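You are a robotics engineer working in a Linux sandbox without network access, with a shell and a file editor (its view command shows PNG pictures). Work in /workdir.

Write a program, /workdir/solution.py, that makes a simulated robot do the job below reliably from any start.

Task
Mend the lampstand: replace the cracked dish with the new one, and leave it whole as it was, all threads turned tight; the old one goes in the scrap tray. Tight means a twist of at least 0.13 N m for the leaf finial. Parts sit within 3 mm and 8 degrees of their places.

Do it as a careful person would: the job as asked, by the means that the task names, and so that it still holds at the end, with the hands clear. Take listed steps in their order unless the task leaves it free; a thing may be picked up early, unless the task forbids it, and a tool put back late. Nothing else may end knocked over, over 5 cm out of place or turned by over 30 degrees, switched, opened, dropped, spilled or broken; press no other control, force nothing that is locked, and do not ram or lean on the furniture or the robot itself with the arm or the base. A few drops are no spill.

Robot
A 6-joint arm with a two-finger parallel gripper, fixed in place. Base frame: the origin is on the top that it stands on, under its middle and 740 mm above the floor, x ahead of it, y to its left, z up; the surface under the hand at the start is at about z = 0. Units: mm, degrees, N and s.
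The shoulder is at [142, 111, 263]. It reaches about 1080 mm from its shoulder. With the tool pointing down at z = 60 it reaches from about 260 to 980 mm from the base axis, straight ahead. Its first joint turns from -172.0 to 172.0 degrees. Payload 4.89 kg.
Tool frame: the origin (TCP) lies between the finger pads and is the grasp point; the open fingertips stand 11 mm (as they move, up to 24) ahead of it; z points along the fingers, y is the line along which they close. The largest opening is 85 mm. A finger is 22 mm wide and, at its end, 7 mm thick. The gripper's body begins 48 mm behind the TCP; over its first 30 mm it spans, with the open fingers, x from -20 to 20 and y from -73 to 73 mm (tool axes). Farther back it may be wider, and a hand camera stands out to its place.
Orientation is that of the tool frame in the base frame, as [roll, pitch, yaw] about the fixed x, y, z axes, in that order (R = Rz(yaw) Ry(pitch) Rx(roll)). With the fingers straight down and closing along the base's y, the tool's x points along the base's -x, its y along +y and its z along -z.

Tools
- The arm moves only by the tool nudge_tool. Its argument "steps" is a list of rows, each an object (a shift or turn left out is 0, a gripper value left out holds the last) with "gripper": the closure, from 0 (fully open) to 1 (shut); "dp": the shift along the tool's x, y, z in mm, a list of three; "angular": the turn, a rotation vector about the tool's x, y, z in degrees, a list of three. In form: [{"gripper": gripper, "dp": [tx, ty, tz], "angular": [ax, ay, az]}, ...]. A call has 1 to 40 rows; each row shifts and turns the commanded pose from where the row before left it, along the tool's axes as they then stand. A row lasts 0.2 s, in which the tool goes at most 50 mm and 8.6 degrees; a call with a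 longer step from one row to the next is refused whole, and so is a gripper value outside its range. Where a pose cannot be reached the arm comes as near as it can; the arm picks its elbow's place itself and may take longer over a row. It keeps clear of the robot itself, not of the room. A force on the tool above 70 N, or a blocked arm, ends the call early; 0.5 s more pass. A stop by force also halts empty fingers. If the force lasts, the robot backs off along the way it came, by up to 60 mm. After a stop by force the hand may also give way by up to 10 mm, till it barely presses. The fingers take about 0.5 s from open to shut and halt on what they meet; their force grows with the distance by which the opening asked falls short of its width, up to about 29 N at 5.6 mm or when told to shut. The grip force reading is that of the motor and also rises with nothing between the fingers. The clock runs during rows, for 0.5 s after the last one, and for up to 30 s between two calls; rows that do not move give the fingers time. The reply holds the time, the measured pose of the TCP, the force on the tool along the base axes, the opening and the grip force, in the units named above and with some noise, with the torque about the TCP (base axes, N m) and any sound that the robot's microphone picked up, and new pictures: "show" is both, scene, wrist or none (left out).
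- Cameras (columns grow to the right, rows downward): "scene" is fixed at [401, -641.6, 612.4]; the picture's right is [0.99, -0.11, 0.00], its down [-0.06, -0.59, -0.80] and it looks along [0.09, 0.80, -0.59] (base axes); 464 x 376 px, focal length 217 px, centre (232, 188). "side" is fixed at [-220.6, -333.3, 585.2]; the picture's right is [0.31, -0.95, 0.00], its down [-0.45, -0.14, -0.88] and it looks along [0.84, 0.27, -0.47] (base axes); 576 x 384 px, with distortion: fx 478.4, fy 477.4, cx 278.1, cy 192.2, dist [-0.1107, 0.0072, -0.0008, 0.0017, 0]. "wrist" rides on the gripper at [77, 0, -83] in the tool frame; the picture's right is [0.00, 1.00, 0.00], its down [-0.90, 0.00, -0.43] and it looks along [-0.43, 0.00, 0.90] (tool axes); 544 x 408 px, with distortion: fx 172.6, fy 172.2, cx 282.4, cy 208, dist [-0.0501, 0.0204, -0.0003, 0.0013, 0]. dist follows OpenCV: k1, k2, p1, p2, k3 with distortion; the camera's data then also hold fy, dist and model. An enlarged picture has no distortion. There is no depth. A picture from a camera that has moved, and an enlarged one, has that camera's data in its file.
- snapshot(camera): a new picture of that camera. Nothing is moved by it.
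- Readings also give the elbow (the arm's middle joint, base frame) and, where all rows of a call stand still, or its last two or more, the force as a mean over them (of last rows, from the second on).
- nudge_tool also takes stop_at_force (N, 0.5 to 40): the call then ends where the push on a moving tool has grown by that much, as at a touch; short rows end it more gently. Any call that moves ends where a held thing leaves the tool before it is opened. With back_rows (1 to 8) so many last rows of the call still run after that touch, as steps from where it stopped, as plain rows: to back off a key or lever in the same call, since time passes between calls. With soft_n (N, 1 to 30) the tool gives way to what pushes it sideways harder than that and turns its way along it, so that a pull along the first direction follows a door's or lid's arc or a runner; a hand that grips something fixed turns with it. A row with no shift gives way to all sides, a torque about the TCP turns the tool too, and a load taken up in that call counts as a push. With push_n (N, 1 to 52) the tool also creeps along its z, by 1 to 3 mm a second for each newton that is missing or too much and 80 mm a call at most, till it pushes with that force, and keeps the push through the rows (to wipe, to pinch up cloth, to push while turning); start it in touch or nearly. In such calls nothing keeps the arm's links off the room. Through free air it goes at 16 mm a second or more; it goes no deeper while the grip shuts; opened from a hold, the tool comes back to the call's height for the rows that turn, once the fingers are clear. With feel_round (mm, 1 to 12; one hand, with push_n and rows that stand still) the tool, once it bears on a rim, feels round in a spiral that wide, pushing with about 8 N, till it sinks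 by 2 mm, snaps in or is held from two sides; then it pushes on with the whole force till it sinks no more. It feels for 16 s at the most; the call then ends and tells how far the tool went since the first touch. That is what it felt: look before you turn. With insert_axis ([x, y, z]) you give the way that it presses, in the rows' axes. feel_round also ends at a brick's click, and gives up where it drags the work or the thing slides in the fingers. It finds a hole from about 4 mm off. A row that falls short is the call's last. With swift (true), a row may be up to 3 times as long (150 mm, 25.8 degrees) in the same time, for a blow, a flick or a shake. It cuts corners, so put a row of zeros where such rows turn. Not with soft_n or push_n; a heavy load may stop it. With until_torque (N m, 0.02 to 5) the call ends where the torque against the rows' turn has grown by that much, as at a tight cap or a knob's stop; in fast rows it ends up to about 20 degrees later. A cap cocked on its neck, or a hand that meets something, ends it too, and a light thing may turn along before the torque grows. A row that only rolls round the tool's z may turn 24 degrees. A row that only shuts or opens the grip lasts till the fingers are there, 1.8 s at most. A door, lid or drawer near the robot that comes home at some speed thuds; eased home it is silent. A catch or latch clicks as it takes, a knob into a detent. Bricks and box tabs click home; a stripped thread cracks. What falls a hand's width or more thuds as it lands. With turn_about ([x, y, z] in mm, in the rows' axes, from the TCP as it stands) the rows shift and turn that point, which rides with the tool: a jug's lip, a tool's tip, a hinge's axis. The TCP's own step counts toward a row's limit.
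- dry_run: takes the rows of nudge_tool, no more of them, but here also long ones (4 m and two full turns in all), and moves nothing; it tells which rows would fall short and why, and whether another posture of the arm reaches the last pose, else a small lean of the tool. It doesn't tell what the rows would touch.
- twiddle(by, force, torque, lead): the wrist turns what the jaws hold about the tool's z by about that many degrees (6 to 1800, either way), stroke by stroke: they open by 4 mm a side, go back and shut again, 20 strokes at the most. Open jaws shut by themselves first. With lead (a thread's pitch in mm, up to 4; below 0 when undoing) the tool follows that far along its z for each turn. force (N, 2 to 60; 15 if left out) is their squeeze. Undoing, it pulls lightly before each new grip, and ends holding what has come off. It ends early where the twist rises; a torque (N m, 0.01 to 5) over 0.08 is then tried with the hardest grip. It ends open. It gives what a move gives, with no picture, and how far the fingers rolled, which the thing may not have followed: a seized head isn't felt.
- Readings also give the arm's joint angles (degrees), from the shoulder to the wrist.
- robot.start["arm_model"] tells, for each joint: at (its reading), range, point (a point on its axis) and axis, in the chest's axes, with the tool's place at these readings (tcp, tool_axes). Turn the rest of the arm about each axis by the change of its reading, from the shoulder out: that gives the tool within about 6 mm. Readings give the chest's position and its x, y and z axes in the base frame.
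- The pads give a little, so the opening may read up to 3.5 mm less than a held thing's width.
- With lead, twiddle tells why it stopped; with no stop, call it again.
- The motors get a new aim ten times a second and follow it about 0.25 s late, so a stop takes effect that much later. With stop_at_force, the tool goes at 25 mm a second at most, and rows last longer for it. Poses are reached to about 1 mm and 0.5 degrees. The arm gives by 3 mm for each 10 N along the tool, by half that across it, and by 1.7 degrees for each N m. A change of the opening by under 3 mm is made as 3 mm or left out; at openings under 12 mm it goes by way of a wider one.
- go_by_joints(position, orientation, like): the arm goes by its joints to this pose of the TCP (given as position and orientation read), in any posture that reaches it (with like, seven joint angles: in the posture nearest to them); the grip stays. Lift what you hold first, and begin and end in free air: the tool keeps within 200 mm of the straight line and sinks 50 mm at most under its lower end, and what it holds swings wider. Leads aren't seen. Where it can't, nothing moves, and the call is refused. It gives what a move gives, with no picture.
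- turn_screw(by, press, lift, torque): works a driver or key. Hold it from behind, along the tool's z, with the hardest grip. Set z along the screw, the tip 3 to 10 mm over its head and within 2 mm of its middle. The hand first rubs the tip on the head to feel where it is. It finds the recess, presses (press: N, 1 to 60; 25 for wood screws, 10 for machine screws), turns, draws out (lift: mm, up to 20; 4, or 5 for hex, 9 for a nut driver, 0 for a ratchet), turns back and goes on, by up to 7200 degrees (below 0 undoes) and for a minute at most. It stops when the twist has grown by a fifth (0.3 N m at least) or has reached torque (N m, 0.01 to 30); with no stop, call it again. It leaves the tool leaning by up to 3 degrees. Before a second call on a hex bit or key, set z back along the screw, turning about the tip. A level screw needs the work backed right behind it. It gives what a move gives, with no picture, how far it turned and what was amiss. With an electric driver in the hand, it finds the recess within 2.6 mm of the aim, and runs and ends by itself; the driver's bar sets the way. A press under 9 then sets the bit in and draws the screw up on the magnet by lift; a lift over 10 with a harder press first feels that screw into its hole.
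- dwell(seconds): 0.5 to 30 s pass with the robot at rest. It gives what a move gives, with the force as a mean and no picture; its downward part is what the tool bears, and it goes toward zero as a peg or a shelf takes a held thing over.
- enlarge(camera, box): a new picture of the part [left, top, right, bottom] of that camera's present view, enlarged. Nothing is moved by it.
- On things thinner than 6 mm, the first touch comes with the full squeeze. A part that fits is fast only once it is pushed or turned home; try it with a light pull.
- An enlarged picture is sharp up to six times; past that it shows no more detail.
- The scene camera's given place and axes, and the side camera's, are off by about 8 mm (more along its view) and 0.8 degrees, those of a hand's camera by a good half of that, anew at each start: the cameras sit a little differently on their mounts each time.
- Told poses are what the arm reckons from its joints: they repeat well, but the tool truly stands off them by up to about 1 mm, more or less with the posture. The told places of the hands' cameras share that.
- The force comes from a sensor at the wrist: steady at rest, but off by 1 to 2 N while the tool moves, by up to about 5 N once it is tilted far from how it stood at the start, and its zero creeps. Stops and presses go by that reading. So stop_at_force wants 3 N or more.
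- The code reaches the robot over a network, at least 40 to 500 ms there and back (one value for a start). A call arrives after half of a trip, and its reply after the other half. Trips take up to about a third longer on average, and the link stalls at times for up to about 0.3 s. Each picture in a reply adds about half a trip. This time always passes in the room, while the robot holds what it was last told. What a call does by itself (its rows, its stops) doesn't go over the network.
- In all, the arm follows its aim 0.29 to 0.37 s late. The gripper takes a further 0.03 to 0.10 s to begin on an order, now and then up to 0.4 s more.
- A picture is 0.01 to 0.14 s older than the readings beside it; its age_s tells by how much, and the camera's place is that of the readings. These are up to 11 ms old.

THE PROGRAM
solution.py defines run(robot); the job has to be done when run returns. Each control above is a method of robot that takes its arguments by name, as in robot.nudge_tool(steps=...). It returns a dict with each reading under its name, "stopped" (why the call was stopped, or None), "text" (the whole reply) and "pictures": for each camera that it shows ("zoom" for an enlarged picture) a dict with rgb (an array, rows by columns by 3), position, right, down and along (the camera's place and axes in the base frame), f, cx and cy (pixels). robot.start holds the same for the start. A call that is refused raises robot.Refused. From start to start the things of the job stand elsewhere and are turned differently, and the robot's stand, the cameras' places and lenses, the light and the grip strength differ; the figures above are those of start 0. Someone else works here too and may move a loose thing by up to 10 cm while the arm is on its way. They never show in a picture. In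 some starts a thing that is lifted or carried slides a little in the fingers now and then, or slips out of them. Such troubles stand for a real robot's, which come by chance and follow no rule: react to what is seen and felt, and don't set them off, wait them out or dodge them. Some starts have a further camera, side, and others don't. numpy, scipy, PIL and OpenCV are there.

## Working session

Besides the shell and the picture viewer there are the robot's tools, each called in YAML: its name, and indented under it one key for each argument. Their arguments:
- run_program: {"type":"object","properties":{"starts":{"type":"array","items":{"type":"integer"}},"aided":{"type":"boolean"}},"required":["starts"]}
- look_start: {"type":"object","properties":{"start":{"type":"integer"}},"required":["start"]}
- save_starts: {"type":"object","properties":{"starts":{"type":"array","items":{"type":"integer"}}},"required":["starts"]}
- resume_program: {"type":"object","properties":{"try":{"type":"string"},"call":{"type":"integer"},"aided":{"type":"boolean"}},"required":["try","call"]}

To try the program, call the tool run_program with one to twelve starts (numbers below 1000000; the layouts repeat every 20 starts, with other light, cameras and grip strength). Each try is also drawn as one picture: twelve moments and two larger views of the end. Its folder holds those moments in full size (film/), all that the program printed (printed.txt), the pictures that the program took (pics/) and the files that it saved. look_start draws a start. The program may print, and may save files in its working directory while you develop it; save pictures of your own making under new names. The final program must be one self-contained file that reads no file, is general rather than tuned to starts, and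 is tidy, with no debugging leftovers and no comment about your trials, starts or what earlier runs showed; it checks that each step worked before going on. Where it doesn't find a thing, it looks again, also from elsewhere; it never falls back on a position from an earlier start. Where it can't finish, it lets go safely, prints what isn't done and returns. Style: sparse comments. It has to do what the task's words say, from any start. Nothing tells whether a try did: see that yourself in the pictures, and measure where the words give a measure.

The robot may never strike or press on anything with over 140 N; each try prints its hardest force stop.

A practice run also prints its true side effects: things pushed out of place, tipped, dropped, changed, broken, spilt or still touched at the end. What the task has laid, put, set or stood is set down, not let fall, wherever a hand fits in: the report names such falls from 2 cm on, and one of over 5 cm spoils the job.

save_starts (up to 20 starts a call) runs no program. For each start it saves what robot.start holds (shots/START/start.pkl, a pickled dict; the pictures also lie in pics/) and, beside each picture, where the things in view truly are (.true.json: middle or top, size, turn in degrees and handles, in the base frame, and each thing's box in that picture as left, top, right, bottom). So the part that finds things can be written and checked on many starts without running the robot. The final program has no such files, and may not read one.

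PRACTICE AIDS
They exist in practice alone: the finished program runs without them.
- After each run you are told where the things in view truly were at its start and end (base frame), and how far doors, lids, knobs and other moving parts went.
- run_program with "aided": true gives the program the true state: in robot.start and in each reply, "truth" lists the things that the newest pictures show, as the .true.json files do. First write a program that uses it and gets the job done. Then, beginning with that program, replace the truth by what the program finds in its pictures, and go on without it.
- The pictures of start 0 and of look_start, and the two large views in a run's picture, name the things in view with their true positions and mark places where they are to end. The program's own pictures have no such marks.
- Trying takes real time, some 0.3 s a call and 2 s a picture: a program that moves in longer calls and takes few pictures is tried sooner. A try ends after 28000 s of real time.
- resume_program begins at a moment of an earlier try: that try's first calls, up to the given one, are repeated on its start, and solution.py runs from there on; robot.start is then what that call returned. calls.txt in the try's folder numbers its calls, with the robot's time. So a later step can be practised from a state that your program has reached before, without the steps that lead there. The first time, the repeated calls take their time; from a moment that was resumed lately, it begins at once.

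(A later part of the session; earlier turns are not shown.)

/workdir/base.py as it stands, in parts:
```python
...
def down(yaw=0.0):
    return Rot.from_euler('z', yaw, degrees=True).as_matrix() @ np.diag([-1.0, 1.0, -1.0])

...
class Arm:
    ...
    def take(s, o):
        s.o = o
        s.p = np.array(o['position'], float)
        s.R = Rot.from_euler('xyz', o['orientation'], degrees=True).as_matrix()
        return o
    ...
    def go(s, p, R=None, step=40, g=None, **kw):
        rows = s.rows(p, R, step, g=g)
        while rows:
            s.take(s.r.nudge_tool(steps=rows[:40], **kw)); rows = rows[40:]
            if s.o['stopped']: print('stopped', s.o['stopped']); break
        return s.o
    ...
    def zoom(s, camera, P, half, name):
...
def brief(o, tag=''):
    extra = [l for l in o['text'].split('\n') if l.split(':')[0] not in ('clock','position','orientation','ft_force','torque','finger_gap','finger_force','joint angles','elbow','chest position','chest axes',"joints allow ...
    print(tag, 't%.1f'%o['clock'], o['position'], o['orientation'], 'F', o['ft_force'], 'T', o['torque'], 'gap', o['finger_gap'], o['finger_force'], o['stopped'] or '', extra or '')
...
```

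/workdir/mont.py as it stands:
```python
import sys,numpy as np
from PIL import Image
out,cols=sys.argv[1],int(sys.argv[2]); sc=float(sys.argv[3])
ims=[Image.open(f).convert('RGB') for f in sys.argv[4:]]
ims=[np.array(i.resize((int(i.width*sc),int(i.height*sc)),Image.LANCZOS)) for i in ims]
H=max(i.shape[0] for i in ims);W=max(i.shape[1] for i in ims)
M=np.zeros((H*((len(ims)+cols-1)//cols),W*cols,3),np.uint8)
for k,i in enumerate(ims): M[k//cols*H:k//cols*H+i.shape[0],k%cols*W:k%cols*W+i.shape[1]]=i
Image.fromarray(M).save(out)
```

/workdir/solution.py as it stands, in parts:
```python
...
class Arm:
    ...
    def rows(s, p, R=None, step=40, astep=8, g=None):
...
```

run_program:
  starts: [0]
  aided: true

```text
start 0: the program ran to its end; ended at 282 s after 130 calls; force stops 0; side effects: lp finial is still touched; picture: runs/005_start0/film.png
truly, at the start (base frame, mm): new dish middle [833.0, -119.0, 12.0], turned -90.0 degrees; vase stem middle [600.0, -90.0, 128.0], turned 0.0 degrees; small wick dish middle [600.0, -90.0, 160.0], turned 0.0 degrees; leaf finial middle [600.0, -90.0, 199.0], turned 0.0 degrees; cracked dish middle [600.0, -90.0, 94.0], turned 0.0 degrees; scrap tray top [800.0, 55.0, 4.0], turned 0.0 degrees; leaflet middle [418.0, 140.0, 133.0], turned -10.0 degrees; lamp foot middle [600.0, -90.0, 90.0], turned 0.0 degrees
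truly, at the end (base frame, mm): new dish middle [833.0, -119.0, 12.0], turned -90.0 degrees; vase stem middle [600.0, -90.0, 128.0], turned 0.0 degrees; small wick dish middle [600.0, -90.0, 160.0], turned 0.0 degrees; leaf finial middle [599.0, -90.0, 228.0], turned 180.0 degrees; cracked dish middle [600.0, -90.0, 94.0], turned 0.0 degrees; scrap tray top [800.0, 55.0, 4.0], turned 0.0 degrees; lamp foot middle [600.0, -90.0, 90.0], turned 0.0 degrees; leaflet middle [418.0, 140.0, 133.0], turned -10.0 degrees; scrap tray middle [800.0, 55.0, 9.0], turned 0.0 degrees
0.1, -0.3, -0.2]
-2 7.9 -0.07 [0.0, -0.5, -0.1]
-4 11.9 -0.04 [0.1, -0.4, -0.2]
-4 15.9 -0.02 [0.4, -0.4, 0.5]
-8 24.2 -0.01 [0.5, -0.3, 0.1]
8 16.2 -0.01 [0.0, -0.3, 0.0]
4 12.3 0.03 [0.1, -0.1, 0.5]
4 8.2 0.08 [-0.1, -0.1, 0.9]
2 6.2 0.09 [-0.5, -1.3, 0.2]
2 4.3 0.11 [-0.2, 0.0, 0.3]
1 3.3 0.13 [-0.4, -0.6, -0.1]
1 2.4 0.15 [-0.2, -0.7, 0.3]
1 1.2 0.17 [-1.1, -0.6, 0.4]
1 0.5 0.16 [-1.0, -0.4, 0.5]
1 -0.6 0.17 [-0.5, -0.3, 0.4]
1 -1.6 0.18 [0.1, 0.3, 0.5]
0 220.6 0.3 220.6 -5.6 None
       leaf finial [600.0, -90.0, 199.0] 180.0 0
       lamp foot [600.0, -90.0, 90.0] 0.0 0
1 221.2 2.2 221.2 -2.8 None
       leaf finial [600.0, -90.0, 200.0] 0.0 0
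       lamp foot [600.0, -90.0, 90.0] 0.0 0
2 222.0 2.7 222.0 -2.8 None
       leaf finial [600.0, -90.0, 200.0] 180.0 0
       lamp foot [600.0, -90.0, 90.0] 0.0 0
3 223.1 2.8 223.1 -1.9 None
       leaf finial [600.0, -90.0, 201.0] 0.0 0
       lamp foot [600.0, -90.0, 90.0] 0.0 0
4 222.4 2.4 222.4 -3.4 None
       leaf finial [600.0, -90.0, 201.0] 180.0 0
       lamp foot [600.0, -90.0, 90.0] 0.0 0
5 223.4 1.7 223.4 -3.3 None
       leaf finial [600.0, -90.0, 202.0] 0.0 0
       lamp foot [600.0, -90.0, 90.0] 0.0 0
6 223.6 0.5 223.7 -4.6 None
       leaf finial [600.0, -90.0, 202.0] -180.0 0
       lamp foot [600.0, -90.0, 90.0] 0.0 0
7 224.7 0.4 224.7 -1.5 None
       leaf finial [600.0, -90.0, 203.0] 0.0 0
       lamp foot [600.0, -90.0, 90.0] 0.0 0
again 224.7 -6.7 None
       leaf finial [600.0, -90.0, 203.0] 0.0 0
       lamp foot [600.0, -90.0, 90.0] 0.0 0
8 225.2 4.2 225.2 -2.0 None
       leaf finial [600.0, -90.0, 203.0] -180.0 0
       lamp foot [600.0, -90.0, 90.0] 0.0 0
9 225.9 2.8 225.8 -2.7 None
       leaf finial [600.0, -90.0, 204.0] 0.0 0
       lamp foot [600.0, -90.0, 90.0] 0.0 0
10 226.6 -0.1 226.6 -2.4 None
       leaf finial [600.0, -90.0, 204.0] 180.0 0
       lamp foot [600.0, -90.0, 90.0] 0.0 0
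11 226.0 0.3 226.0 -5.3 None
       leaf finial [600.0, -90.0, 205.0] 0.0 0
       lamp foot [600.0, -90.0, 90.0] 0.0 0
12 226.7 1.1 228.5 0.6 None
       leaf finial [600.0, -90.0, 207.0] 180.0 0
       lamp foot [600.0, -90.0, 90.0] 0.0 0
again 230.3 -0.4 None
       leaf finial [600.0, -90.0, 209.0] 180.0 0
       lamp foot [600.0, -90.0, 90.0] 0.0 0
 t281.4 [600.0, -89.9, 250.4] [180.0, -0.1, 179.9] F [0.3, 0.2, -0.8] T [0.0, 0.02, -0.01] gap 5.9 28.1  
       leaf finial [599.0, -90.0, 229.0] 180.0 0
       lamp foot [600.0, -90.0, 90.0] 0.0 0
s0 [263, 136, 314, 187] (384, 576, 3) 3590.8
```

```bash
cd /workdir/runs/005_start0; cut -c1-170 printed.txt | grep -v foot | head -22
```

```text
gripped t10.7 [600.1, -90.2, 220.1] [-179.8, -0.1, 0.0] F [-0.9, 2.7, 0.0] T [0.03, -0.14, 0.04] gap 5.9 27.7  ['mean force: [-0.75, 1.52, 0.09]']
-1 0.7 -0.13 [-0.8, 0.1, -0.3]
-1 1.8 -0.13 [-0.1, -0.2, 0.0]
-1 2.8 -0.12 [-0.4, -0.4, -1.2]
-1 3.9 -0.11 [-0.1, 0.3, -0.4]
-2 5.7 -0.08 [0.1, -0.3, -0.2]
-2 7.9 -0.07 [0.0, -0.5, -0.1]
-4 11.9 -0.04 [0.1, -0.4, -0.2]
-4 15.9 -0.02 [0.4, -0.4, 0.5]
-8 24.2 -0.01 [0.5, -0.3, 0.1]
8 16.2 -0.01 [0.0, -0.3, 0.0]
4 12.3 0.03 [0.1, -0.1, 0.5]
4 8.2 0.08 [-0.1, -0.1, 0.9]
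2 6.2 0.09 [-0.5, -1.3, 0.2]
2 4.3 0.11 [-0.2, 0.0, 0.3]
1 3.3 0.13 [-0.4, -0.6, -0.1]
1 2.4 0.15 [-0.2, -0.7, 0.3]
1 1.2 0.17 [-1.1, -0.6, 0.4]
1 0.5 0.16 [-1.0, -0.4, 0.5]
1 -0.6 0.17 [-0.5, -0.3, 0.4]
1 -1.6 0.18 [0.1, 0.3, 0.5]
0 220.6 0.3 220.6 -5.6 None
```

```bash
cd /workdir; cat >> base.py <<'E'

import pickle
def lean(az, tilt):
    # camera side (tool x) points to azimuth az, and the hand leans that way by tilt
    return down(az + 180) @ Rot.from_euler('y', -tilt, degrees=True).as_matrix()
def settle(a, p, R, tol=0.25):
    a.go(p, R)
    for _ in range(4):
        if np.linalg.norm(a.p - p) < tol: break
        a.go(p, R)
def where(a, name):
    for cam in ('scene','side','wrist'):
        o = a.r.snapshot(camera=cam)
        for t in o.get('truth', []):
            if t['name'] == name: return np.array(t.get('centre', t.get('top')), float), t.get('yaw'), t.get('tilt')
def gape(w): return float(np.clip(1 - w/85, 0, 1))
def keep(a, name, P, half):
    return a.zoom('wrist', P, half, name)
def unscrew(a, L, yaw):
    j1 = a.o['joint angles'][0]
    psi = yaw + 180*np.round((j1 - 95 - yaw)/180)
    for s in range(20):
        a.take(a.r.nudge_tool(steps=[{'gripper': gape(44)}]))
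        if s: a.take(a.r.nudge_tool(steps=[{'angular':[0,0,22.5]}]*8))
        else:
            y0 = np.degrees(np.arctan2(-a.R[1,0], -a.R[0,0]))
            a.go([L[0],L[1],300], down((y0+psi)/2)); a.go([L[0],L[1],300], down(psi))
        a.go([L[0],L[1],220+s*.5], down(psi))
        a.grip(1.0); f0=a.o['ft_force'][2]
        a.take(a.r.nudge_tool(steps=[{'angular':[0,0,-22.5]}]*8))
        z0 = a.p[2]
        o = a.take(a.r.nudge_tool(steps=[{'dp':[0,0,-1.25]}]*2+[{}]*3))
        print(s, z0, a.p[2], f0, o['ft_force'])
        if a.p[2] - z0 > 1.2: return
E
cat base.py > solution.py; cat >> solution.py <<'E'

def run(robot):
    a = Arm(robot)
    L = np.array([600,-90,0.]); Z=np.array([0,0,1.])
    unscrew(a, L, 0)
    R = down(0)
    a.go(L+Z*260, R); keep(a,'held_finial', a.p+a.R[:,2]*30, 40)
    P = [np.array([560,-260,0.]), np.array([470,-250,0.]), np.array([450,-150,0.])]
    a.go(P[0]+Z*260, R); a.go(P[0]+Z*60, R)
    brief(a.go(P[0]+Z*44, R, step=2, stop_at_force=4), 'fin down')
    a.grip(gape(44)); a.go(P[0]+Z*140, R); keep(a,'park_finial',P[0]+Z*30,50)
    for name,top,grip,park,h,w in [('small',170,182,P[1],20,34),('stem',150,146,P[2],44,50)]:
        a.go(a.p*[1,1,0]+Z*270, R); a.go(L+Z*270, R, g=gape(w)); keep(a,'on_'+name,L+Z*top,45)
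        settle(a, L+Z*grip, R)
        brief(a.grip(1), name)
        brief(a.go(L+Z*(grip+190-(top-h)), R, step=5), 'lifted')
        brief(a.take(robot.dwell(seconds=.5)))
        keep(a,'held_'+name, a.p+a.R[:,2]*20, 45)
        a.go(park+Z*a.p[2], R); a.go(park+Z*(grip-(top-h)+8), R)
        brief(a.go(park+Z*(grip-(top-h)-4), R, step=2, stop_at_force=4), 'down')
        a.grip(gape(w)); a.go(park+Z*140, R); keep(a,'park_'+name,park+Z*h,50)
    a.go(a.p*[1,1,0]+Z*270, R); a.go(L+Z*270, R, g=gape(36)); keep(a,'on_old',L+Z*140,70)
    R = lean(-110, 27); G = np.array([0,0,18.])
    a.go(L+Z*220-R@G, R)
    settle(a, L+Z*101-R@G, R); brief(a.o)
    a.zoom('side', L+Z*130, 90, 'side_old'); a.zoom('scene', L+Z*130, 120, 'scene_old')
    brief(a.grip(1), 'old')
    brief(a.go(L+Z*215-R@G, R, step=5), 'lifted'); brief(a.take(robot.dwell(seconds=.5)))
    keep(a,'held_old', a.p+a.R[:,2]*20, 70)
    T = np.array([800,55,4.])
    a.go(T+Z*215-R@G, R); a.go(T+Z*28-R@G, R)
    brief(a.go(T+Z*14-R@G, R, step=2, stop_at_force=4), 'down')
    a.grip(gape(36)); a.go(T+Z*215-R@G, R)
    a.go(L+Z*270, down(0)); keep(a,'rod',L+Z*170,40); keep(a,'foot',L+Z*100,100)
    N = np.array([833,-119,0.])
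    a.go(N+Z*250-R@G, R); settle(a, N+Z*19-R@G, R); brief(a.o)
    brief(a.grip(1), 'new')
    a.go(N+Z*215-R@G, R); keep(a,'held_new', a.p+a.R[:,2]*20, 70)
    settle(a, L+Z*203-R@G, R); brief(a.o)
    a.zoom('side', L+Z*190, 70, 'side_new')
E
```

```text
(no output)
```

run_program:
  starts: [0]
  aided: true

```text
start 0: the program ran to its end; ended at 262 s after 177 calls; force stops 0; side effects: lp dish is still touched; picture: runs/006_start0/film.png
truly, at the start (base frame, mm): new dish middle [833.0, -119.0, 12.0], turned -90.0 degrees; vase stem middle [600.0, -90.0, 128.0], turned 0.0 degrees; small wick dish middle [600.0, -90.0, 160.0], turned 0.0 degrees; leaf finial middle [600.0, -90.0, 199.0], turned 0.0 degrees; cracked dish middle [600.0, -90.0, 94.0], turned 0.0 degrees; scrap tray top [800.0, 55.0, 4.0], turned 0.0 degrees; leaflet middle [418.0, 140.0, 133.0], turned -10.0 degrees; lamp foot middle [600.0, -90.0, 90.0], turned 0.0 degrees
truly, at the end (base frame, mm): new dish middle [600.0, -88.0, 196.0], turned -88.0 degrees; vase stem middle [800.0, 54.0, 26.0], turned -4.0 degrees; small wick dish middle [470.0, -250.0, 10.0], turned 4.0 degrees; leaf finial middle [560.0, -260.0, 29.0], turned 180.0 degrees; cracked dish middle [600.0, -90.0, 94.0], turned 0.0 degrees; scrap tray top [800.0, 55.0, 4.0], turned 0.0 degrees; lamp foot middle [600.0, -90.0, 90.0], turned 0.0 degrees; leaflet middle [418.0, 140.0, 133.0], turned -10.0 degrees; scrap tray middle [800.0, 55.0, 9.0], turned 0.0 degrees
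 [243, 152, 322, 232] (410, 544, 3) 875.9
on_stem [247, 157, 319, 229] (410, 544, 3) 974.6
stem t192.0 [600.5, -90.4, 145.5] [180.0, -0.1, -180.0] F [-0.3, -0.4, 0.7] T [0.03, -0.01, 0.0] gap 34.1 28.4  ['mean force: [-0.24, -0.27, 0.7]']
stopped stopped in row 13: the held thing left the tool; the commanded pose is now the measured one
lifted t195.3 [600.9, -90.3, 203.0] [180.0, -0.1, -180.0] F [-0.2, -0.3, 2.7] T [0.08, -0.08, 0.02] gap 0.0 18.9 stopped in row 13: the held thing left the tool; the commanded pose is now the measured one ['stopped in row 13: the held thing left the tool; the commanded pose is now the measured one']
 t196.5 [600.9, -90.3, 203.0] [180.0, -0.1, -180.0] F [-0.5, -0.2, 3.7] T [0.1, -0.02, 0.03] gap 0.0 19.2  ['mean force: [-0.54, -0.17, 3.78]']
held_stem [220, 180, 344, 303] (410, 544, 3) 563.6
stopped stopped in row 3: the held thing left the tool; the commanded pose is now the measured one
down t202.4 [449.9, -150.4, 35.9] [-179.7, 0.0, 180.0] F [-0.5, -0.4, 0.6] T [0.08, -0.1, 0.01] gap 0.0 15.8  
park_stem [238, 156, 327, 245] (410, 544, 3) 786.5
on_old [229, 135, 336, 243] (410, 544, 3) 645.9
 t218.4 [597.0, -97.3, 116.9] [-179.9, 26.8, -110.0] F [-0.9, 0.2, -1.1] T [0.08, -0.14, -0.01] gap 36.3 0.0  
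side_old [243, 147, 332, 236] (384, 576, 3) 2055.0
scene_old [237, 167, 307, 237] (376, 464, 3) 1165.8
old t221.1 [597.0, -97.5, 116.9] [-179.9, 26.8, -110.0] F [-0.6, 0.0, -1.1] T [0.07, -0.12, 0.01] gap 33.7 29.4  ['mean force: [-0.71, 0.12, -1.19]']
lifted t226.5 [596.2, -97.9, 230.3] [180.0, 26.8, -110.0] F [-1.1, 0.3, -3.5] T [0.07, -0.19, -0.03] gap 33.7 29.4  
 t227.7 [596.3, -97.9, 230.3] [-179.9, 26.8, -110.0] F [-1.1, 0.3, -3.3] T [0.05, -0.19, -0.03] gap 33.7 28.8  ['mean force: [-1.05, 0.44, -3.35]']
held_old [187, 147, 379, 338] (410, 544, 3) 359.2
down t235.0 [797.0, 46.9, 33.5] [-179.9, 27.0, -110.2] F [0.0, 0.1, -3.0] T [0.06, -0.04, 0.05] gap 33.7 28.6  
rod [248, 164, 318, 233] (410, 544, 3) 1017.4
foot [217, 115, 349, 247] (410, 544, 3) 525.8
 t251.9 [830.4, -126.9, 34.9] [-180.0, 27.0, -110.0] F [-1.3, 0.6, -0.7] T [0.0, -0.19, -0.04] gap 36.1 0.0  
new t253.1 [830.4, -127.0, 34.9] [179.9, 27.0, -110.0] F [-1.7, 0.2, -0.6] T [0.07, -0.27, -0.03] gap 22.4 28.8  ['mean force: [-1.27, 0.44, -0.52]']
held_new [187, 146, 378, 337] (410, 544, 3) 359.2
 t261.7 [596.8, -96.5, 218.7] [179.7, 26.9, -109.8] F [-1.6, -0.3, -3.8] T [0.14, -0.23, -0.02] gap 22.4 29.1  
side_new [253, 129, 324, 200] (384, 576, 3) 2578.2
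```

```bash
cd /workdir/runs/006_start0; cut -c1-150 printed.txt | head -18; tail -3 calls.txt | cut -c1-200; python3 ../../mont.py ../../v/a.png 5 0.7 held_finial.png park_finial.png on_small.png held_small.png park_small.png on_stem.png held_stem.png park_stem.png on_old.png side_old.png held_old.png rod.png foot.png held_new.png side_new.png
```

```text
0 221.3 221.3 0.2 [0.7, -1.3, -5.7]
1 220.7 220.7 0.4 [0.9, -1.4, -5.6]
2 221.3 221.3 0.5 [4.8, -2.0, -4.8]
3 222.1 222.1 1.3 [-3.1, -0.9, -4.2]
4 222.5 222.5 1.3 [0.1, -0.5, -5.9]
5 223.1 223.1 0.2 [3.6, -0.8, -2.5]
6 223.6 223.6 0.2 [-3.0, -1.1, -5.3]
7 223.8 223.9 0.7 [0.8, -1.3, -6.3]
8 225.1 225.1 0.0 [-2.7, 0.4, -2.3]
9 225.5 225.5 0.4 [3.7, -1.2, -3.5]
10 226.3 226.3 0.6 [0.0, -1.1, -3.4]
11 226.6 226.6 2.9 [-3.0, 0.3, -2.4]
12 226.0 228.5 0.1 [0.8, -0.3, -0.8]
held_finial [231, 182, 334, 285] (410, 544, 3) 677.0
stopped stopped in row 8: the force on the tool changed by as much as was asked; the commanded pose now lies on the row's line, as far along as the to
fin down t150.8 [560.5, -259.8, 49.7] [179.9, 0.0, -180.0] F [-0.5, -0.1, -0.5] T [0.02, -0.08, 0.01] gap 5.9 27.8 stopped in row 8: the force on the 
park_finial [240, 154, 323, 237] (410, 544, 3) 844.8
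on_small [244, 160, 322, 238] (410, 544, 3) 899.7
175 261.7 s nudge_tool
176 261.9 s snapshot
177 262.3 s enlarge
```

View /workdir/v/a.png

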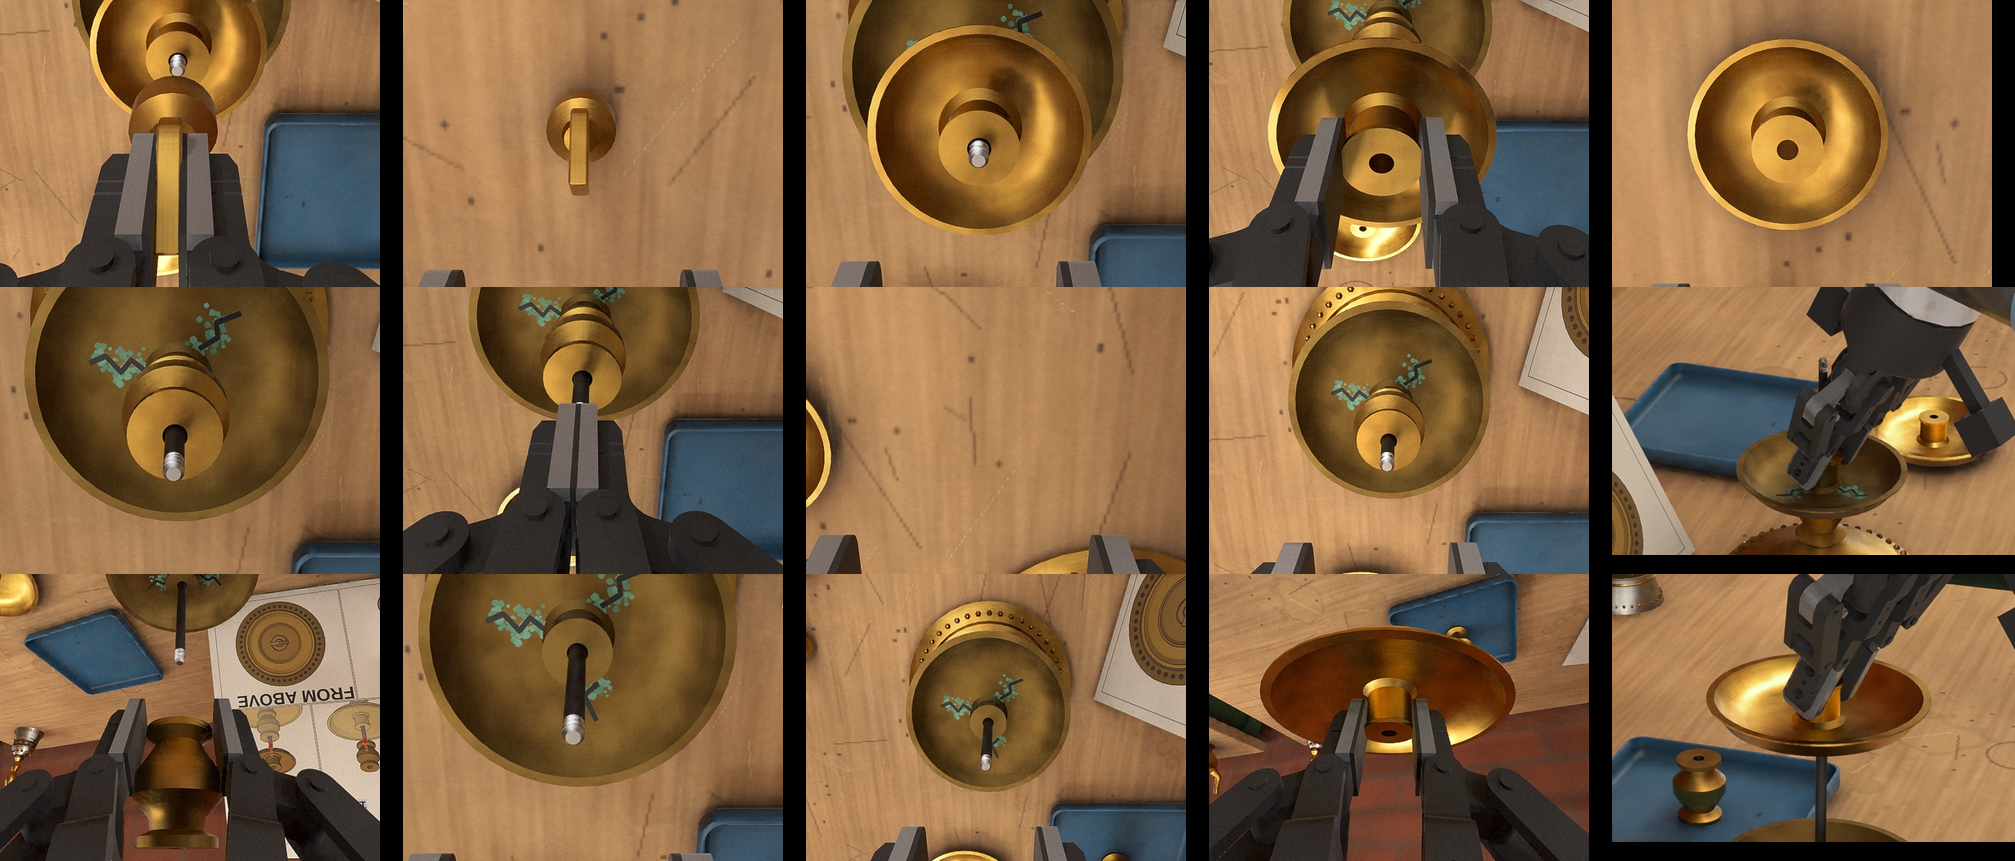

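```bash
cd /workdir; sed -n 16,26p runs/006_start0/printed.txt | cut -c1-140; cat base.py > solution.py; cat >> solution.py <<'E'

def run(robot):
    o = robot.dwell(seconds=0.5); robot.start = o
    a = Arm(robot)
    def mv(d, n=1, hold=0, **kw):
        return a.take(robot.nudge_tool(steps=[{'dp': (a.R.T@np.array(d,float)/n).tolist()}]*n+[{}]*hold, **kw))
    p0=a.p.copy()
    for d in [-.3]*6+[.3]*6:
        mv([0,d,0]); print(d, np.round(a.p-p0,2), a.o['orientation'], end=' | ')
    print()
    for d in [10,-10,-10,10]:
        mv([0,d,0]); q=a.p.copy(); a.take(robot.dwell(seconds=1)); print(d, np.round(q-p0,2), np.round(a.p-p0,2), a.o['orientation'])
    L = np.array([600,-90,0.]); Z=np.array([0,0,1.]); R = lean(-110, 27); G = np.array([0,0,18.])
    for off in [(0,0),(0,.7),(0,1.4),(0,2.1),(0,-.7),(0,-1.4),(0,-2.1),(.7,0),(1.4,0),(2.1,0),(-.7,0),(-1.4,0),(-2.1,0)]:
        settle(a, L+[*off,0]+Z*202-R@G, R); g0=a.p+a.R@G
        f0=np.array(a.o['ft_force'])
        mv([0,0,-12], 12, stop_at_force=5)
        print(off, np.round(g0-L,1), '->', np.round(a.p+a.R@G-L,1), np.round(a.o['ft_force']-f0,1), bool(a.o['stopped']))
        mv([0,0,202-(a.p+a.R@G)[2]], 3)
E
```

```text
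fin down t150.8 [560.5, -259.8, 49.7] [179.9, 0.0, -180.0] F [-0.5, -0.1, -0.5] T [0.02, -0.08, 0.01] gap 5.9 27.8 stopped in row 8: the for
park_finial [240, 154, 323, 237] (410, 544, 3) 844.8
on_small [244, 160, 322, 238] (410, 544, 3) 899.7
small t165.4 [599.8, -90.5, 181.6] [-179.9, -0.2, -180.0] F [-0.4, -0.3, 0.6] T [0.06, -0.06, 0.01] gap 24.0 29.1  ['mean force: [-0.17, -0.
lifted t168.1 [599.3, -88.8, 222.8] [-179.8, 0.3, 180.0] F [0.5, -1.2, -0.6] T [0.17, 0.05, -0.01] gap 24.0 29.1  
 t169.3 [599.3, -88.8, 222.7] [-179.8, 0.3, 180.0] F [0.5, -1.0, -0.8] T [0.16, 0.07, -0.01] gap 24.0 28.6  ['mean force: [0.45, -1.03, -0.9
held_small [221, 179, 345, 303] (410, 544, 3) 559.4
stopped stopped in row 6: the force on the tool changed by as much as was asked; the commanded pose now lies on the row's line, as far along
down t175.8 [469.6, -249.9, 33.6] [180.0, -0.1, -180.0] F [-0.4, 0.0, 1.4] T [0.0, -0.06, 0.01] gap 24.0 28.9 stopped in row 6: the force on
park_small [243, 152, 322, 232] (410, 544, 3) 875.9
on_stem [247, 157, 319, 229] (410, 544, 3) 974.6
```

resume_program:
  try: "006_start0"
  call: 175

```text
start 0: the program ran to its end; ended at 405 s after 111 calls; force stops 0; side effects: lp dish is still touched; picture: runs/007_start0/film.png
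truly, at the start (base frame, mm): new dish middle [833.0, -119.0, 12.0], turned -90.0 degrees; vase stem middle [600.0, -90.0, 128.0], turned 0.0 degrees; small wick dish middle [600.0, -90.0, 160.0], turned 0.0 degrees; leaf finial middle [600.0, -90.0, 199.0], turned 0.0 degrees; cracked dish middle [600.0, -90.0, 94.0], turned 0.0 degrees; scrap tray top [800.0, 55.0, 4.0], turned 0.0 degrees; leaflet middle [418.0, 140.0, 133.0], turned -10.0 degrees; lamp foot middle [600.0, -90.0, 90.0], turned 0.0 degrees
truly, at the end (base frame, mm): new dish middle [598.0, -89.0, 195.0], turned -88.0 degrees; vase stem middle [800.0, 54.0, 26.0], turned -4.0 degrees; small wick dish middle [470.0, -250.0, 10.0], turned 4.0 degrees; leaf finial middle [560.0, -260.0, 29.0], turned 180.0 degrees; cracked dish middle [600.0, -90.0, 94.0], turned 0.0 degrees; scrap tray top [800.0, 55.0, 4.0], turned 0.0 degrees; lamp foot middle [600.0, -90.0, 90.0], turned 0.0 degrees; leaflet middle [418.0, 140.0, 133.0], turned -10.0 degrees; scrap tray middle [800.0, 55.0, 9.0], turned 0.0 degrees
-0.3 [-0.2 -0.5 -0.4] [179.7, 26.9, -109.9] | -0.3 [-0.2 -0.4 -0.3] [179.7, 26.9, -109.9] | -0.3 [-0.3 -1.6 -0.1] [179.7, 26.9, -109.9] | -0.3 [-0.3 -1.6 -0.1] [179.7, 26.9, -109.9] | -0.3 [-0.2 -2.4 -0.7] [179.7, 26.9, -109.9] | -0.3 [-0.2 -2.3 -0.7] [179.7, 26.9, -109.9] | 0.3 [-0.2 -2.3 -0.7] [179.7, 26.9, -109.9] | 0.3 [ 0.  -1.1 -0.1] [179.7, 26.9, -109.8] | 0.3 [ 0.  -1.2 -0.2] [179.7, 26.9, -109.9] | 0.3 [ 0.  -1.2 -0.2] [179.7, 26.9, -109.9] | 0.3 [ 0.  -1.2 -0.2] [179.7, 26.9, -109.9] | 0.3 [0.  0.1 0. ] [179.7, 26.9, -109.8] | 
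10 [0.2 9.8 0.3] [0.1 9.8 0.1] [179.7, 26.9, -109.9]
-10 [ 0.1 -0.2 -0.7] [ 0.2 -0.1 -0.5] [179.7, 26.9, -109.8]
-10 [  0.1 -10.7   0.2] [  0.  -10.4   0.2] [179.7, 26.9, -109.8]
10 [-0.2 -0.1  0.3] [-0.2 -0.4  0.2] [179.7, 26.9, -109.9]
(0, 0) [ -0.3   0.7 202.4] -> [-7.0e-01  1.0e-01  1.9e+02] [ 0.  -0.5  0.9] False
(0, 0.7) [  0.    0.9 202.1] -> [  0.3   0.7 196.7] [-0.7  0.5 -0.4] True
(0, 1.4) [-1.000e-01  1.500e+00  2.022e+02] -> [ -0.5   0.4 189.9] [ 0.1 -0.6  0.4] False
(0, 2.1) [  0.4   1.8 201.3] -> [  1.    1.9 198.1] [-0.2  0.1 -0.3] True
(0, -0.7) [ 1.100e+00 -1.000e-01  2.023e+02] -> [  0.6  -0.5 189.3] [-0.8  0.5  1.2] False
(0, -1.4) [  0.7  -0.5 201.7] -> [  0.7  -0.9 190. ] [ 0.  -0.5 -0.8] False
(0, -2.1) [  0.3  -1.6 201.5] -> [-1.000e-01 -1.700e+00  1.894e+02] [-1.  -0.2  0.8] False
(0.7, 0) [1.000e-01 6.000e-01 2.014e+02] -> [  0.4  -1.  189.4] [ 0.6 -0.3  0. ] False
(1.4, 0) [  1.4  -0.5 201.7] -> [ 1.700e+00 -1.000e-01  1.973e+02] [ 0.6 -0.5  0.1] True
(2.1, 0) [  1.6  -0.3 202.3] -> [  1.7  -0.  197.2] [-0.3 -0.4 -0.4] True
(-0.7, 0) [-1.200e+00  2.000e-01  2.024e+02] -> [ -0.6  -0.2 190.1] [0.  0.7 0.1] False
(-1.4, 0) [ -1.5  -0.  202.2] -> [ -0.9   0.2 190.3] [ 0.4 -0.2  0.5] False
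(-2.1, 0) [ -2.   -0.4 201.8] -> [-1.700e+00 -1.000e-01  1.965e+02] [ 0.6  0.5 -0.3] True
```

```bash
cd /workdir; python3 - <<'E'
import pickle,numpy as np
from PIL import Image
ims=[pickle.load(open(f'shots/{s}/start.pkl','rb'))['pictures']['side']['rgb'] for s in (2,6,9,10,15,19)]
Image.fromarray(np.vstack([np.hstack(ims[:3]),np.hstack(ims[3:])])).save('v/a.png')
print(Image.open('runs/006_start0/film.png').size, Image.open('runs/006_start0/film/'+sorted(__import__('os').listdir('runs/006_start0/film'))[3]).size)
E
```

```text
(1280, 1000) (640, 400)
```

View /workdir/v/a.png

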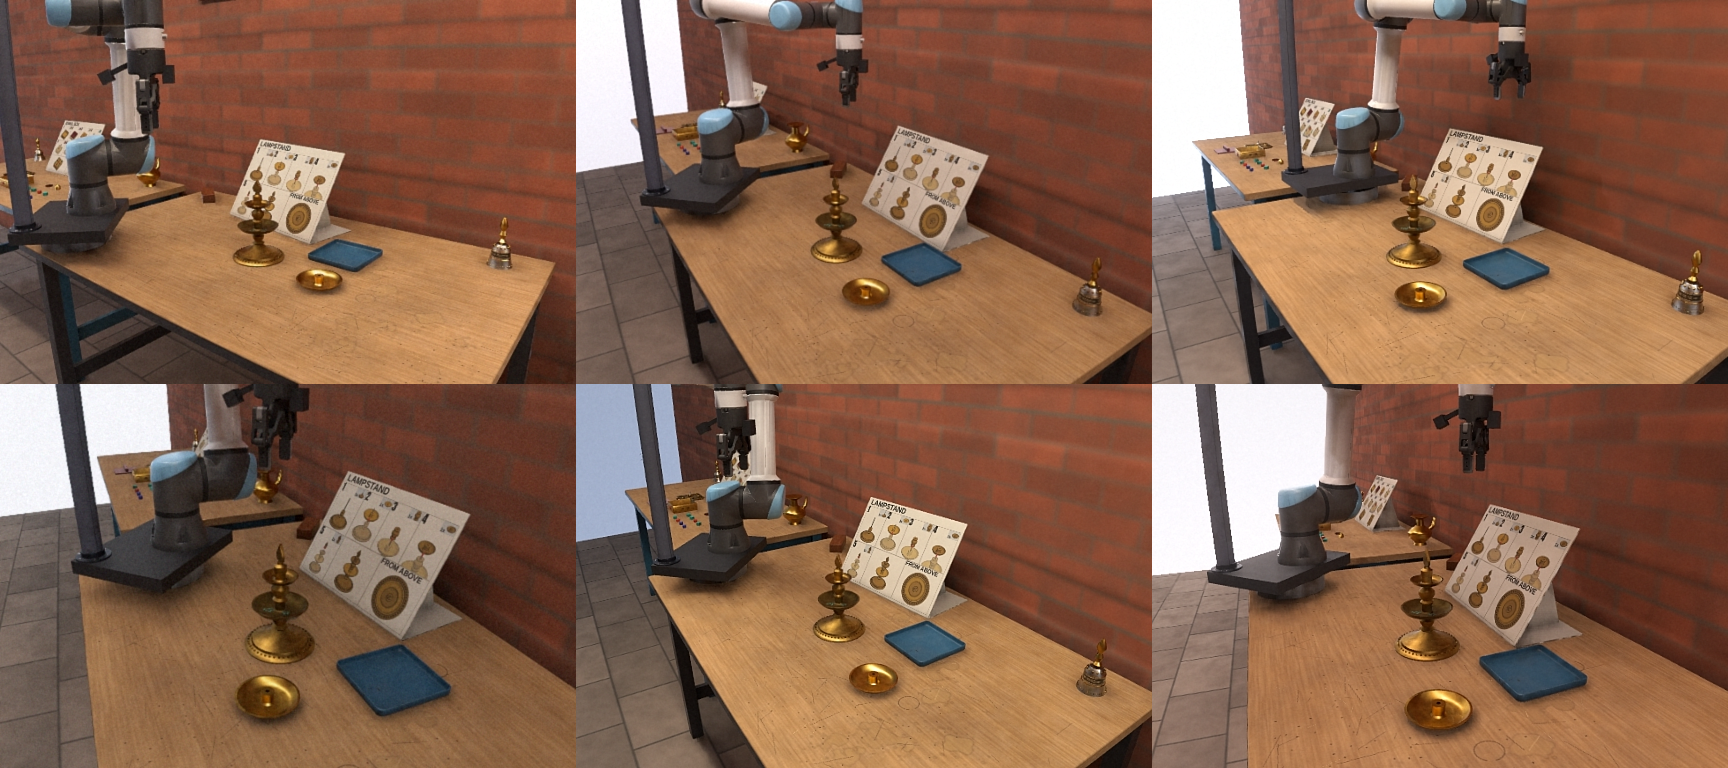

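```bash
cd /workdir; cat > aided.py <<'E'
import pickle
import numpy as np
from scipy.spatial.transform import Rotation as Rot
UP = np.array([0,0,1.])
def axes(yaw, tilt=0.):
    return Rot.from_euler('z', yaw, degrees=True).as_matrix() @ np.diag([-1., 1, -1]) @ Rot.from_euler('y', -tilt, degrees=True).as_matrix()
def project(cam, P):
    P = np.asarray(P, float) - cam['position']
    z = P @ np.asarray(cam['along'])
    x, y = P @ np.asarray(cam['right']) / z, P @ np.asarray(cam['down']) / z
    if cam.get('dist') is not None:
        k1, k2, p1, p2, k3 = cam['dist']
        r2 = x*x + y*y
        g = 1 + r2*(k1 + r2*(k2 + r2*k3))
        x, y = x*g + 2*p1*x*y + p2*(r2 + 2*x*x), y*g + p1*(r2 + 2*y*y) + 2*p2*x*y
    return np.stack([cam['cx'] + cam['f']*x, cam['cy'] + cam.get('fy', cam['f'])*y], -1)
class Lost(Exception): pass
def j1(p): return np.degrees(np.arctan2(p[1], p[0]-60) - np.arcsin(134/np.hypot(p[0]-60, p[1])))
LOG=[]
def log(*a): LOG.append(' '.join(str(x) for x in a)); open('log.txt','w').write('\n'.join(LOG))
class Arm:
    def __init__(s, robot):
        s.r = robot; s.held = None; s.take(robot.start); s.n=0; s.cam=robot.start['pictures']['wrist']
        c=s.cam; s.cp=s.R.T@(c['position']-s.p); s.cR=s.R.T@np.array([c['right'],c['down'],c['along']]).T
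    def take(s, o):
        s.o = o; s.p = np.array(o['position'], float); s.F=np.array(o['ft_force'])
        s.R = Rot.from_euler('xyz', o['orientation'], degrees=True).as_matrix()
        y = np.degrees(np.arctan2(-s.R[0,1], s.R[1,1])); j=o['joint angles']
        s.yaw = y + 360*np.round((j[0]-j[6]-y)/360)
        s.tilt = np.degrees(np.arctan2(-s.R[2,0], -s.R[2,2]))
        if o['stopped'] and 'changed by' not in o['stopped']: log('STOP', o['clock'], s.p, o['stopped'])
        if 'reach' in o['text'] or 'sound' in o['text'] or 'heard' in o['text']: log('NOTE', o['clock'], [l for l in o['text'].split('\n') if 'reach' in l or 'sound' in l or 'heard' in l])
        if s.held and (o['finger_gap'] < s.held-4 or 'left the tool' in (o['stopped'] or '')):
            s.held=None; raise Lost()
        return o
    def nudge(s, rows, **kw):
        for i in range(0,len(rows),40):
            s.take(s.r.nudge_tool(steps=rows[i:i+40], **kw))
            if s.o['stopped']: break
        return s.o
    def go(s, p, yaw=None, tilt=None, step=35, g=None, **kw):
        yaw = s.yaw if yaw is None else yaw; tilt = s.tilt if tilt is None else tilt
        d = np.asarray(p,float)-s.p
        n = int(max(1, np.ceil(np.linalg.norm(d)/step), np.ceil(np.hypot(yaw-s.yaw, tilt-s.tilt)/8)))
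        R=s.R; rows=[]
        for i in range(1,n+1):
            R2 = axes(s.yaw+(yaw-s.yaw)*i/n, s.tilt+(tilt-s.tilt)*i/n)
            rows.append({'dp':(R.T@d/n).tolist(),'angular':Rot.from_matrix(R.T@R2).as_rotvec(degrees=True).tolist()}); R=R2
            if g is not None: rows[-1]['gripper']=float(np.clip(1-g/85,0,1))
        return s.nudge(rows, **kw)
    def settle(s, p, yaw, tilt, tol=.6):
        for _ in range(5):
            s.go(p,yaw,tilt)
            if np.linalg.norm((s.p-p)[:2])<tol: break
    def travel(s, p, yaw, tilt, z=300, g=None):
        if s.p[2]<z-2: s.go([*s.p[:2],z])
        s.go([*p[:2],max(z,p[2])],yaw,tilt,g=g)
        if p[2]<z-2: s.go(p,yaw,tilt)
    def jaws(s, w): return s.nudge([{'gripper':float(np.clip(1-w/85,0,1))}])
    def zoom(s, P, half, tag):
        C=s.R@s.cR; cam=dict(s.cam,position=s.p+s.R@s.cp,right=C[:,0],down=C[:,1],along=C[:,2])
        u = project(cam,P); h=half*cam['f']/((P-cam['position'])@cam['along'])
        o=s.r.enlarge(camera='wrist',box=[int(max(0,u[0]-h)),int(max(0,u[1]-h)),int(min(544,u[0]+h)),int(min(408,u[1]+h))])
        s.save(o,'zoom',tag); return o
    def snap(s, cam, tag):
        o=s.r.snapshot(camera=cam); s.save(o,cam,tag); return o
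    def save(s,o,k,tag):
        s.n+=1; pickle.dump(dict(cam=o['pictures'][k],p=s.p,R=s.R,gap=s.o['finger_gap'],truth=o.get('truth')),open(f'd{s.n:03d}_{tag}.pkl','wb'))
NAMES=dict(fin='leaf finial',small='small wick dish',stem='vase stem',old='cracked dish',new='new dish',tray='scrap tray',foot='lamp foot')
H=dict(fin=58,small=20,stem=44,old=24,new=24); SEAT=dict(fin=170,small=150,stem=106,old=82,new=82)
GRIP=dict(fin=(32,0,44),small=(14,0,34),stem=(22,0,50),old=(19,27,36),new=(19,27,36))
G=np.array([0,0,18.])
def where(a,k,tag='w'):
    for cam in ('wrist','scene','side'):
        for t in a.snap(cam,tag+'_'+k+'_'+cam).get('truth',[]):
            if t['name']==NAMES[k]:
                p=np.array(t.get('centre',t.get('top')),float)
                if 'foot_top_z' in t: p[2]=t['foot_top_z'][0]
                return p,t['yaw'],t.get('tilt')
    raise SystemError('unseen '+k)
def yaw_for(k,p): return j1(p)+(90 if GRIP[k][1] else 0)
def tcp(k,base,yaw): return base+UP*GRIP[k][0]-axes(yaw,GRIP[k][1])@G
def near(y,c): return y+180*np.round((c-y)/180)
def pick(a,k,L):
    for _ in range(3):
        p,y,t=where(a,k)
        log('pick',k,a.o['clock'],p,y,t)
        if t>8: raise SystemError(f'{k} lies tilted {t} at {p}')
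        yaw=near(y,j1(p)) if k=='fin' else yaw_for(k,p)
        onrod=np.hypot(*(p-L)[:2])<5
        top=228 if onrod else p[2]+H[k]
        a.travel(np.array([*p[:2],top+70])+axes(yaw)[:,0]*-40,yaw,0,g=GRIP[k][2])
        a.zoom(p+UP*H[k]*.7,75 if k in('old','new') else 48,'see_'+k)
        q,y,t=where(a,k,'near')
        if np.linalg.norm(q-p)<3: break
        log('MOVED',k,p,q)
    a.go(tcp(k,q,yaw)*[1,1,0]+UP*a.p[2],yaw,GRIP[k][1])
    a.go(tcp(k,q,yaw)+UP*25,yaw,GRIP[k][1]); a.settle(tcp(k,q,yaw),yaw,GRIP[k][1]); a.jaws(0)
    log('gap',k,a.o['finger_gap'],a.o['finger_force'],a.F)
    if a.o['finger_gap']<3: log('MISSED'); raise Lost()
    a.held=a.o['finger_gap']
    a.go(a.p+UP*(190-q[2] if onrod else 30),step=8); log('lifted',k,a.o['clock'],a.F)
    a.zoom(a.p+a.R@G,70 if k in('old','new') else 45,'held_'+k)
def put(a,k,q):
    yaw=yaw_for(k,q); t=tcp(k,q,yaw)
    a.travel(t+UP*10,yaw,GRIP[k][1],z=a.p[2])
    a.zoom(a.p+a.R@G,70 if k in('old','new') else 45,'held2_'+k)
    a.go(t-UP*6,step=2,stop_at_force=4); log('down',k,a.o['clock'],a.p-t)
    a.held=None; a.jaws(GRIP[k][2]); a.go(a.p+UP*60)
def thread(a,k,L):
    yaw=yaw_for(k,L) if k!='fin' else j1(L)+85; tl=GRIP[k][1]; t=tcp(k,L+UP*179,yaw)
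    back=-axes(yaw)[:,0]*(60 if k in ('new',) else 70)*(0.3 if tl else 1)
    a.travel(t+UP*40+back,yaw,tl,z=t[2]+40)
    a.zoom(L+UP*160,45,'rod_'+k)
    o=a.zoom(a.p+a.R@G,70 if k in('old','new') else 45,'held2_'+k)
    for x in o['truth']:
        if x['name']==NAMES[k]:
            e=np.array(x['centre'])-UP*H[k]/2-(a.p+a.R@G-UP*GRIP[k][0]); log('inhand',k,np.round(e,1),x['tilt'])
            if np.linalg.norm(e)>1.3: t=t-e
    for off in [(0,0)]+[(1.8*np.cos(i*1.047),1.8*np.sin(i*1.047)) for i in range(6)]:
        a.settle(t+[*off,3],yaw,tl)
        a.go(a.p-UP*(6 if k=='fin' else 12),step=1,stop_at_force=5)
        log('try',k,np.round(off,1),np.round(a.p-t,1),bool(a.o['stopped']))
        if a.p[2]<t[2]-(1.8 if k=='fin' else 5): break
        a.go(a.p+UP*4)
    else: raise SystemError('no hole '+k)
    if k=='fin': return
    a.go(a.p*[1,1,0]+UP*(t[2]-179+SEAT[k]-5),step=5,stop_at_force=8); log('seat',k,a.p[2]-(t[2]-179+SEAT[k]),a.F,a.o['stopped'])
    a.held=None; a.jaws(GRIP[k][2]); a.go([*a.p[:2],260])
def roll(d,n): return [{'angular':[0,0,d/n]}]*n
def unscrew(a,L,y):
    psi=near(y,j1(L)-95)
    a.travel(L+UP*260,psi,0,g=44)
    for s in range(20):
        if s: a.nudge([{'gripper':.48}]+roll(180,8))
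        a.go(L+UP*(220+s*.5),psi,0); a.jaws(0); f0=a.F[2]
        a.nudge(roll(-180,8)); z0=a.p[2]; F=a.F
        a.nudge([{'dp':[0,0,-1.25]}]*2+[{}]*2)
        log('un',s,z0,a.p[2],F,a.F)
        if a.p[2]-z0>1.2 and a.F[2]-f0>-2.5: break
    a.held=a.o['finger_gap']; a.go(a.p+UP*14,step=5); a.zoom(a.p+a.R@G,45,'held_fin')
def screw(a,L):
    a.held=None
    a.go(a.p-UP*4,step=1,stop_at_force=4); log('onrod',a.p,a.F)
    psi=a.yaw
    for s in range(20):
        a.nudge([{},{}]); t0=a.o['torque'][2]
        a.nudge([{'angular':[0,0,6],'dp':[0,0,.05 if s==0 else .03]}]*30,until_torque=.07)
        log('in',s,a.p,round(a.yaw),a.F,t0,a.o['torque'][2],a.o['stopped'])
        if a.o['stopped']:
            for i in range(20):
                a.nudge([{}]*3); log('  t',round(a.yaw,1),a.o['torque'][2])
                if a.o['torque'][2]-t0>.2: break
                a.nudge(roll(2,1))
            break
        z=a.p[2]; y=a.yaw+180
        a.nudge([{'gripper':.48}]+roll(-180,8)); a.go(L+UP*z,y,0); a.jaws(0)
    a.jaws(44); a.go(a.p+UP*60)
def run(robot):
    a=Arm(robot)
    try: job(a)
    except SystemError as e: print('FAIL',e); a.go([*a.p[:2],320]); a.snap('wrist','fail')
def job(a):
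    L,y,_=where(a,'fin'); L[2]=0
    a.travel(L*[.8,.8,0]+UP*470,j1(L)+10,0,z=470); a.snap('wrist','survey')
    a.go(a.p,a.yaw,25); a.snap('wrist','survey')
    for d,tl in ((-135,0),(-45,25),(45,0),(135,25)):
        yaw=j1(L)+d; c=axes(yaw,tl)@a.cR[:,2]
        a.travel(L+UP*160-c*230-axes(yaw,tl)@a.cp,yaw,tl); a.zoom(L+UP*140,95,'cal')
    L,y,_=where(a,'fin'); L[2]=0
    Rz=Rot.from_euler('z',y,degrees=True).as_matrix()
    park={k:L+Rz@np.array(v) for k,v in dict(fin=[20,-290,0],small=[-110,-190,0],stem=[0,-180,0]).items()}
    T=where(a,'tray')[0]
    unscrew_done=False
    for k,dest in [('fin',1),('small',1),('stem',1),('old',1),('new',0),('stem',0),('small',0),('fin',0)]:
        for attempt in range(4):
            try:
                if k=='fin' and not unscrew_done: unscrew_done=True; unscrew(a,L,y)
                else: pick(a,k,L)
                if dest: put(a,k,park.get(k,T))
                else: thread(a,k,L)
                break
            except Lost:
                p=a.p.copy(); a.jaws(60); a.go([*a.p[:2],300],a.yaw,0); w=where(a,k,'lost')
                print('LOST',k,dest,a.o['clock'],'tcp',np.round(p-L),'lies',np.round(w[0]-L),w[2]); log('LOST',k,p,w)
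    screw(a,L)
    a.snap('scene','end')
E
cp aided.py solution.py
```

```text
(no output)
```

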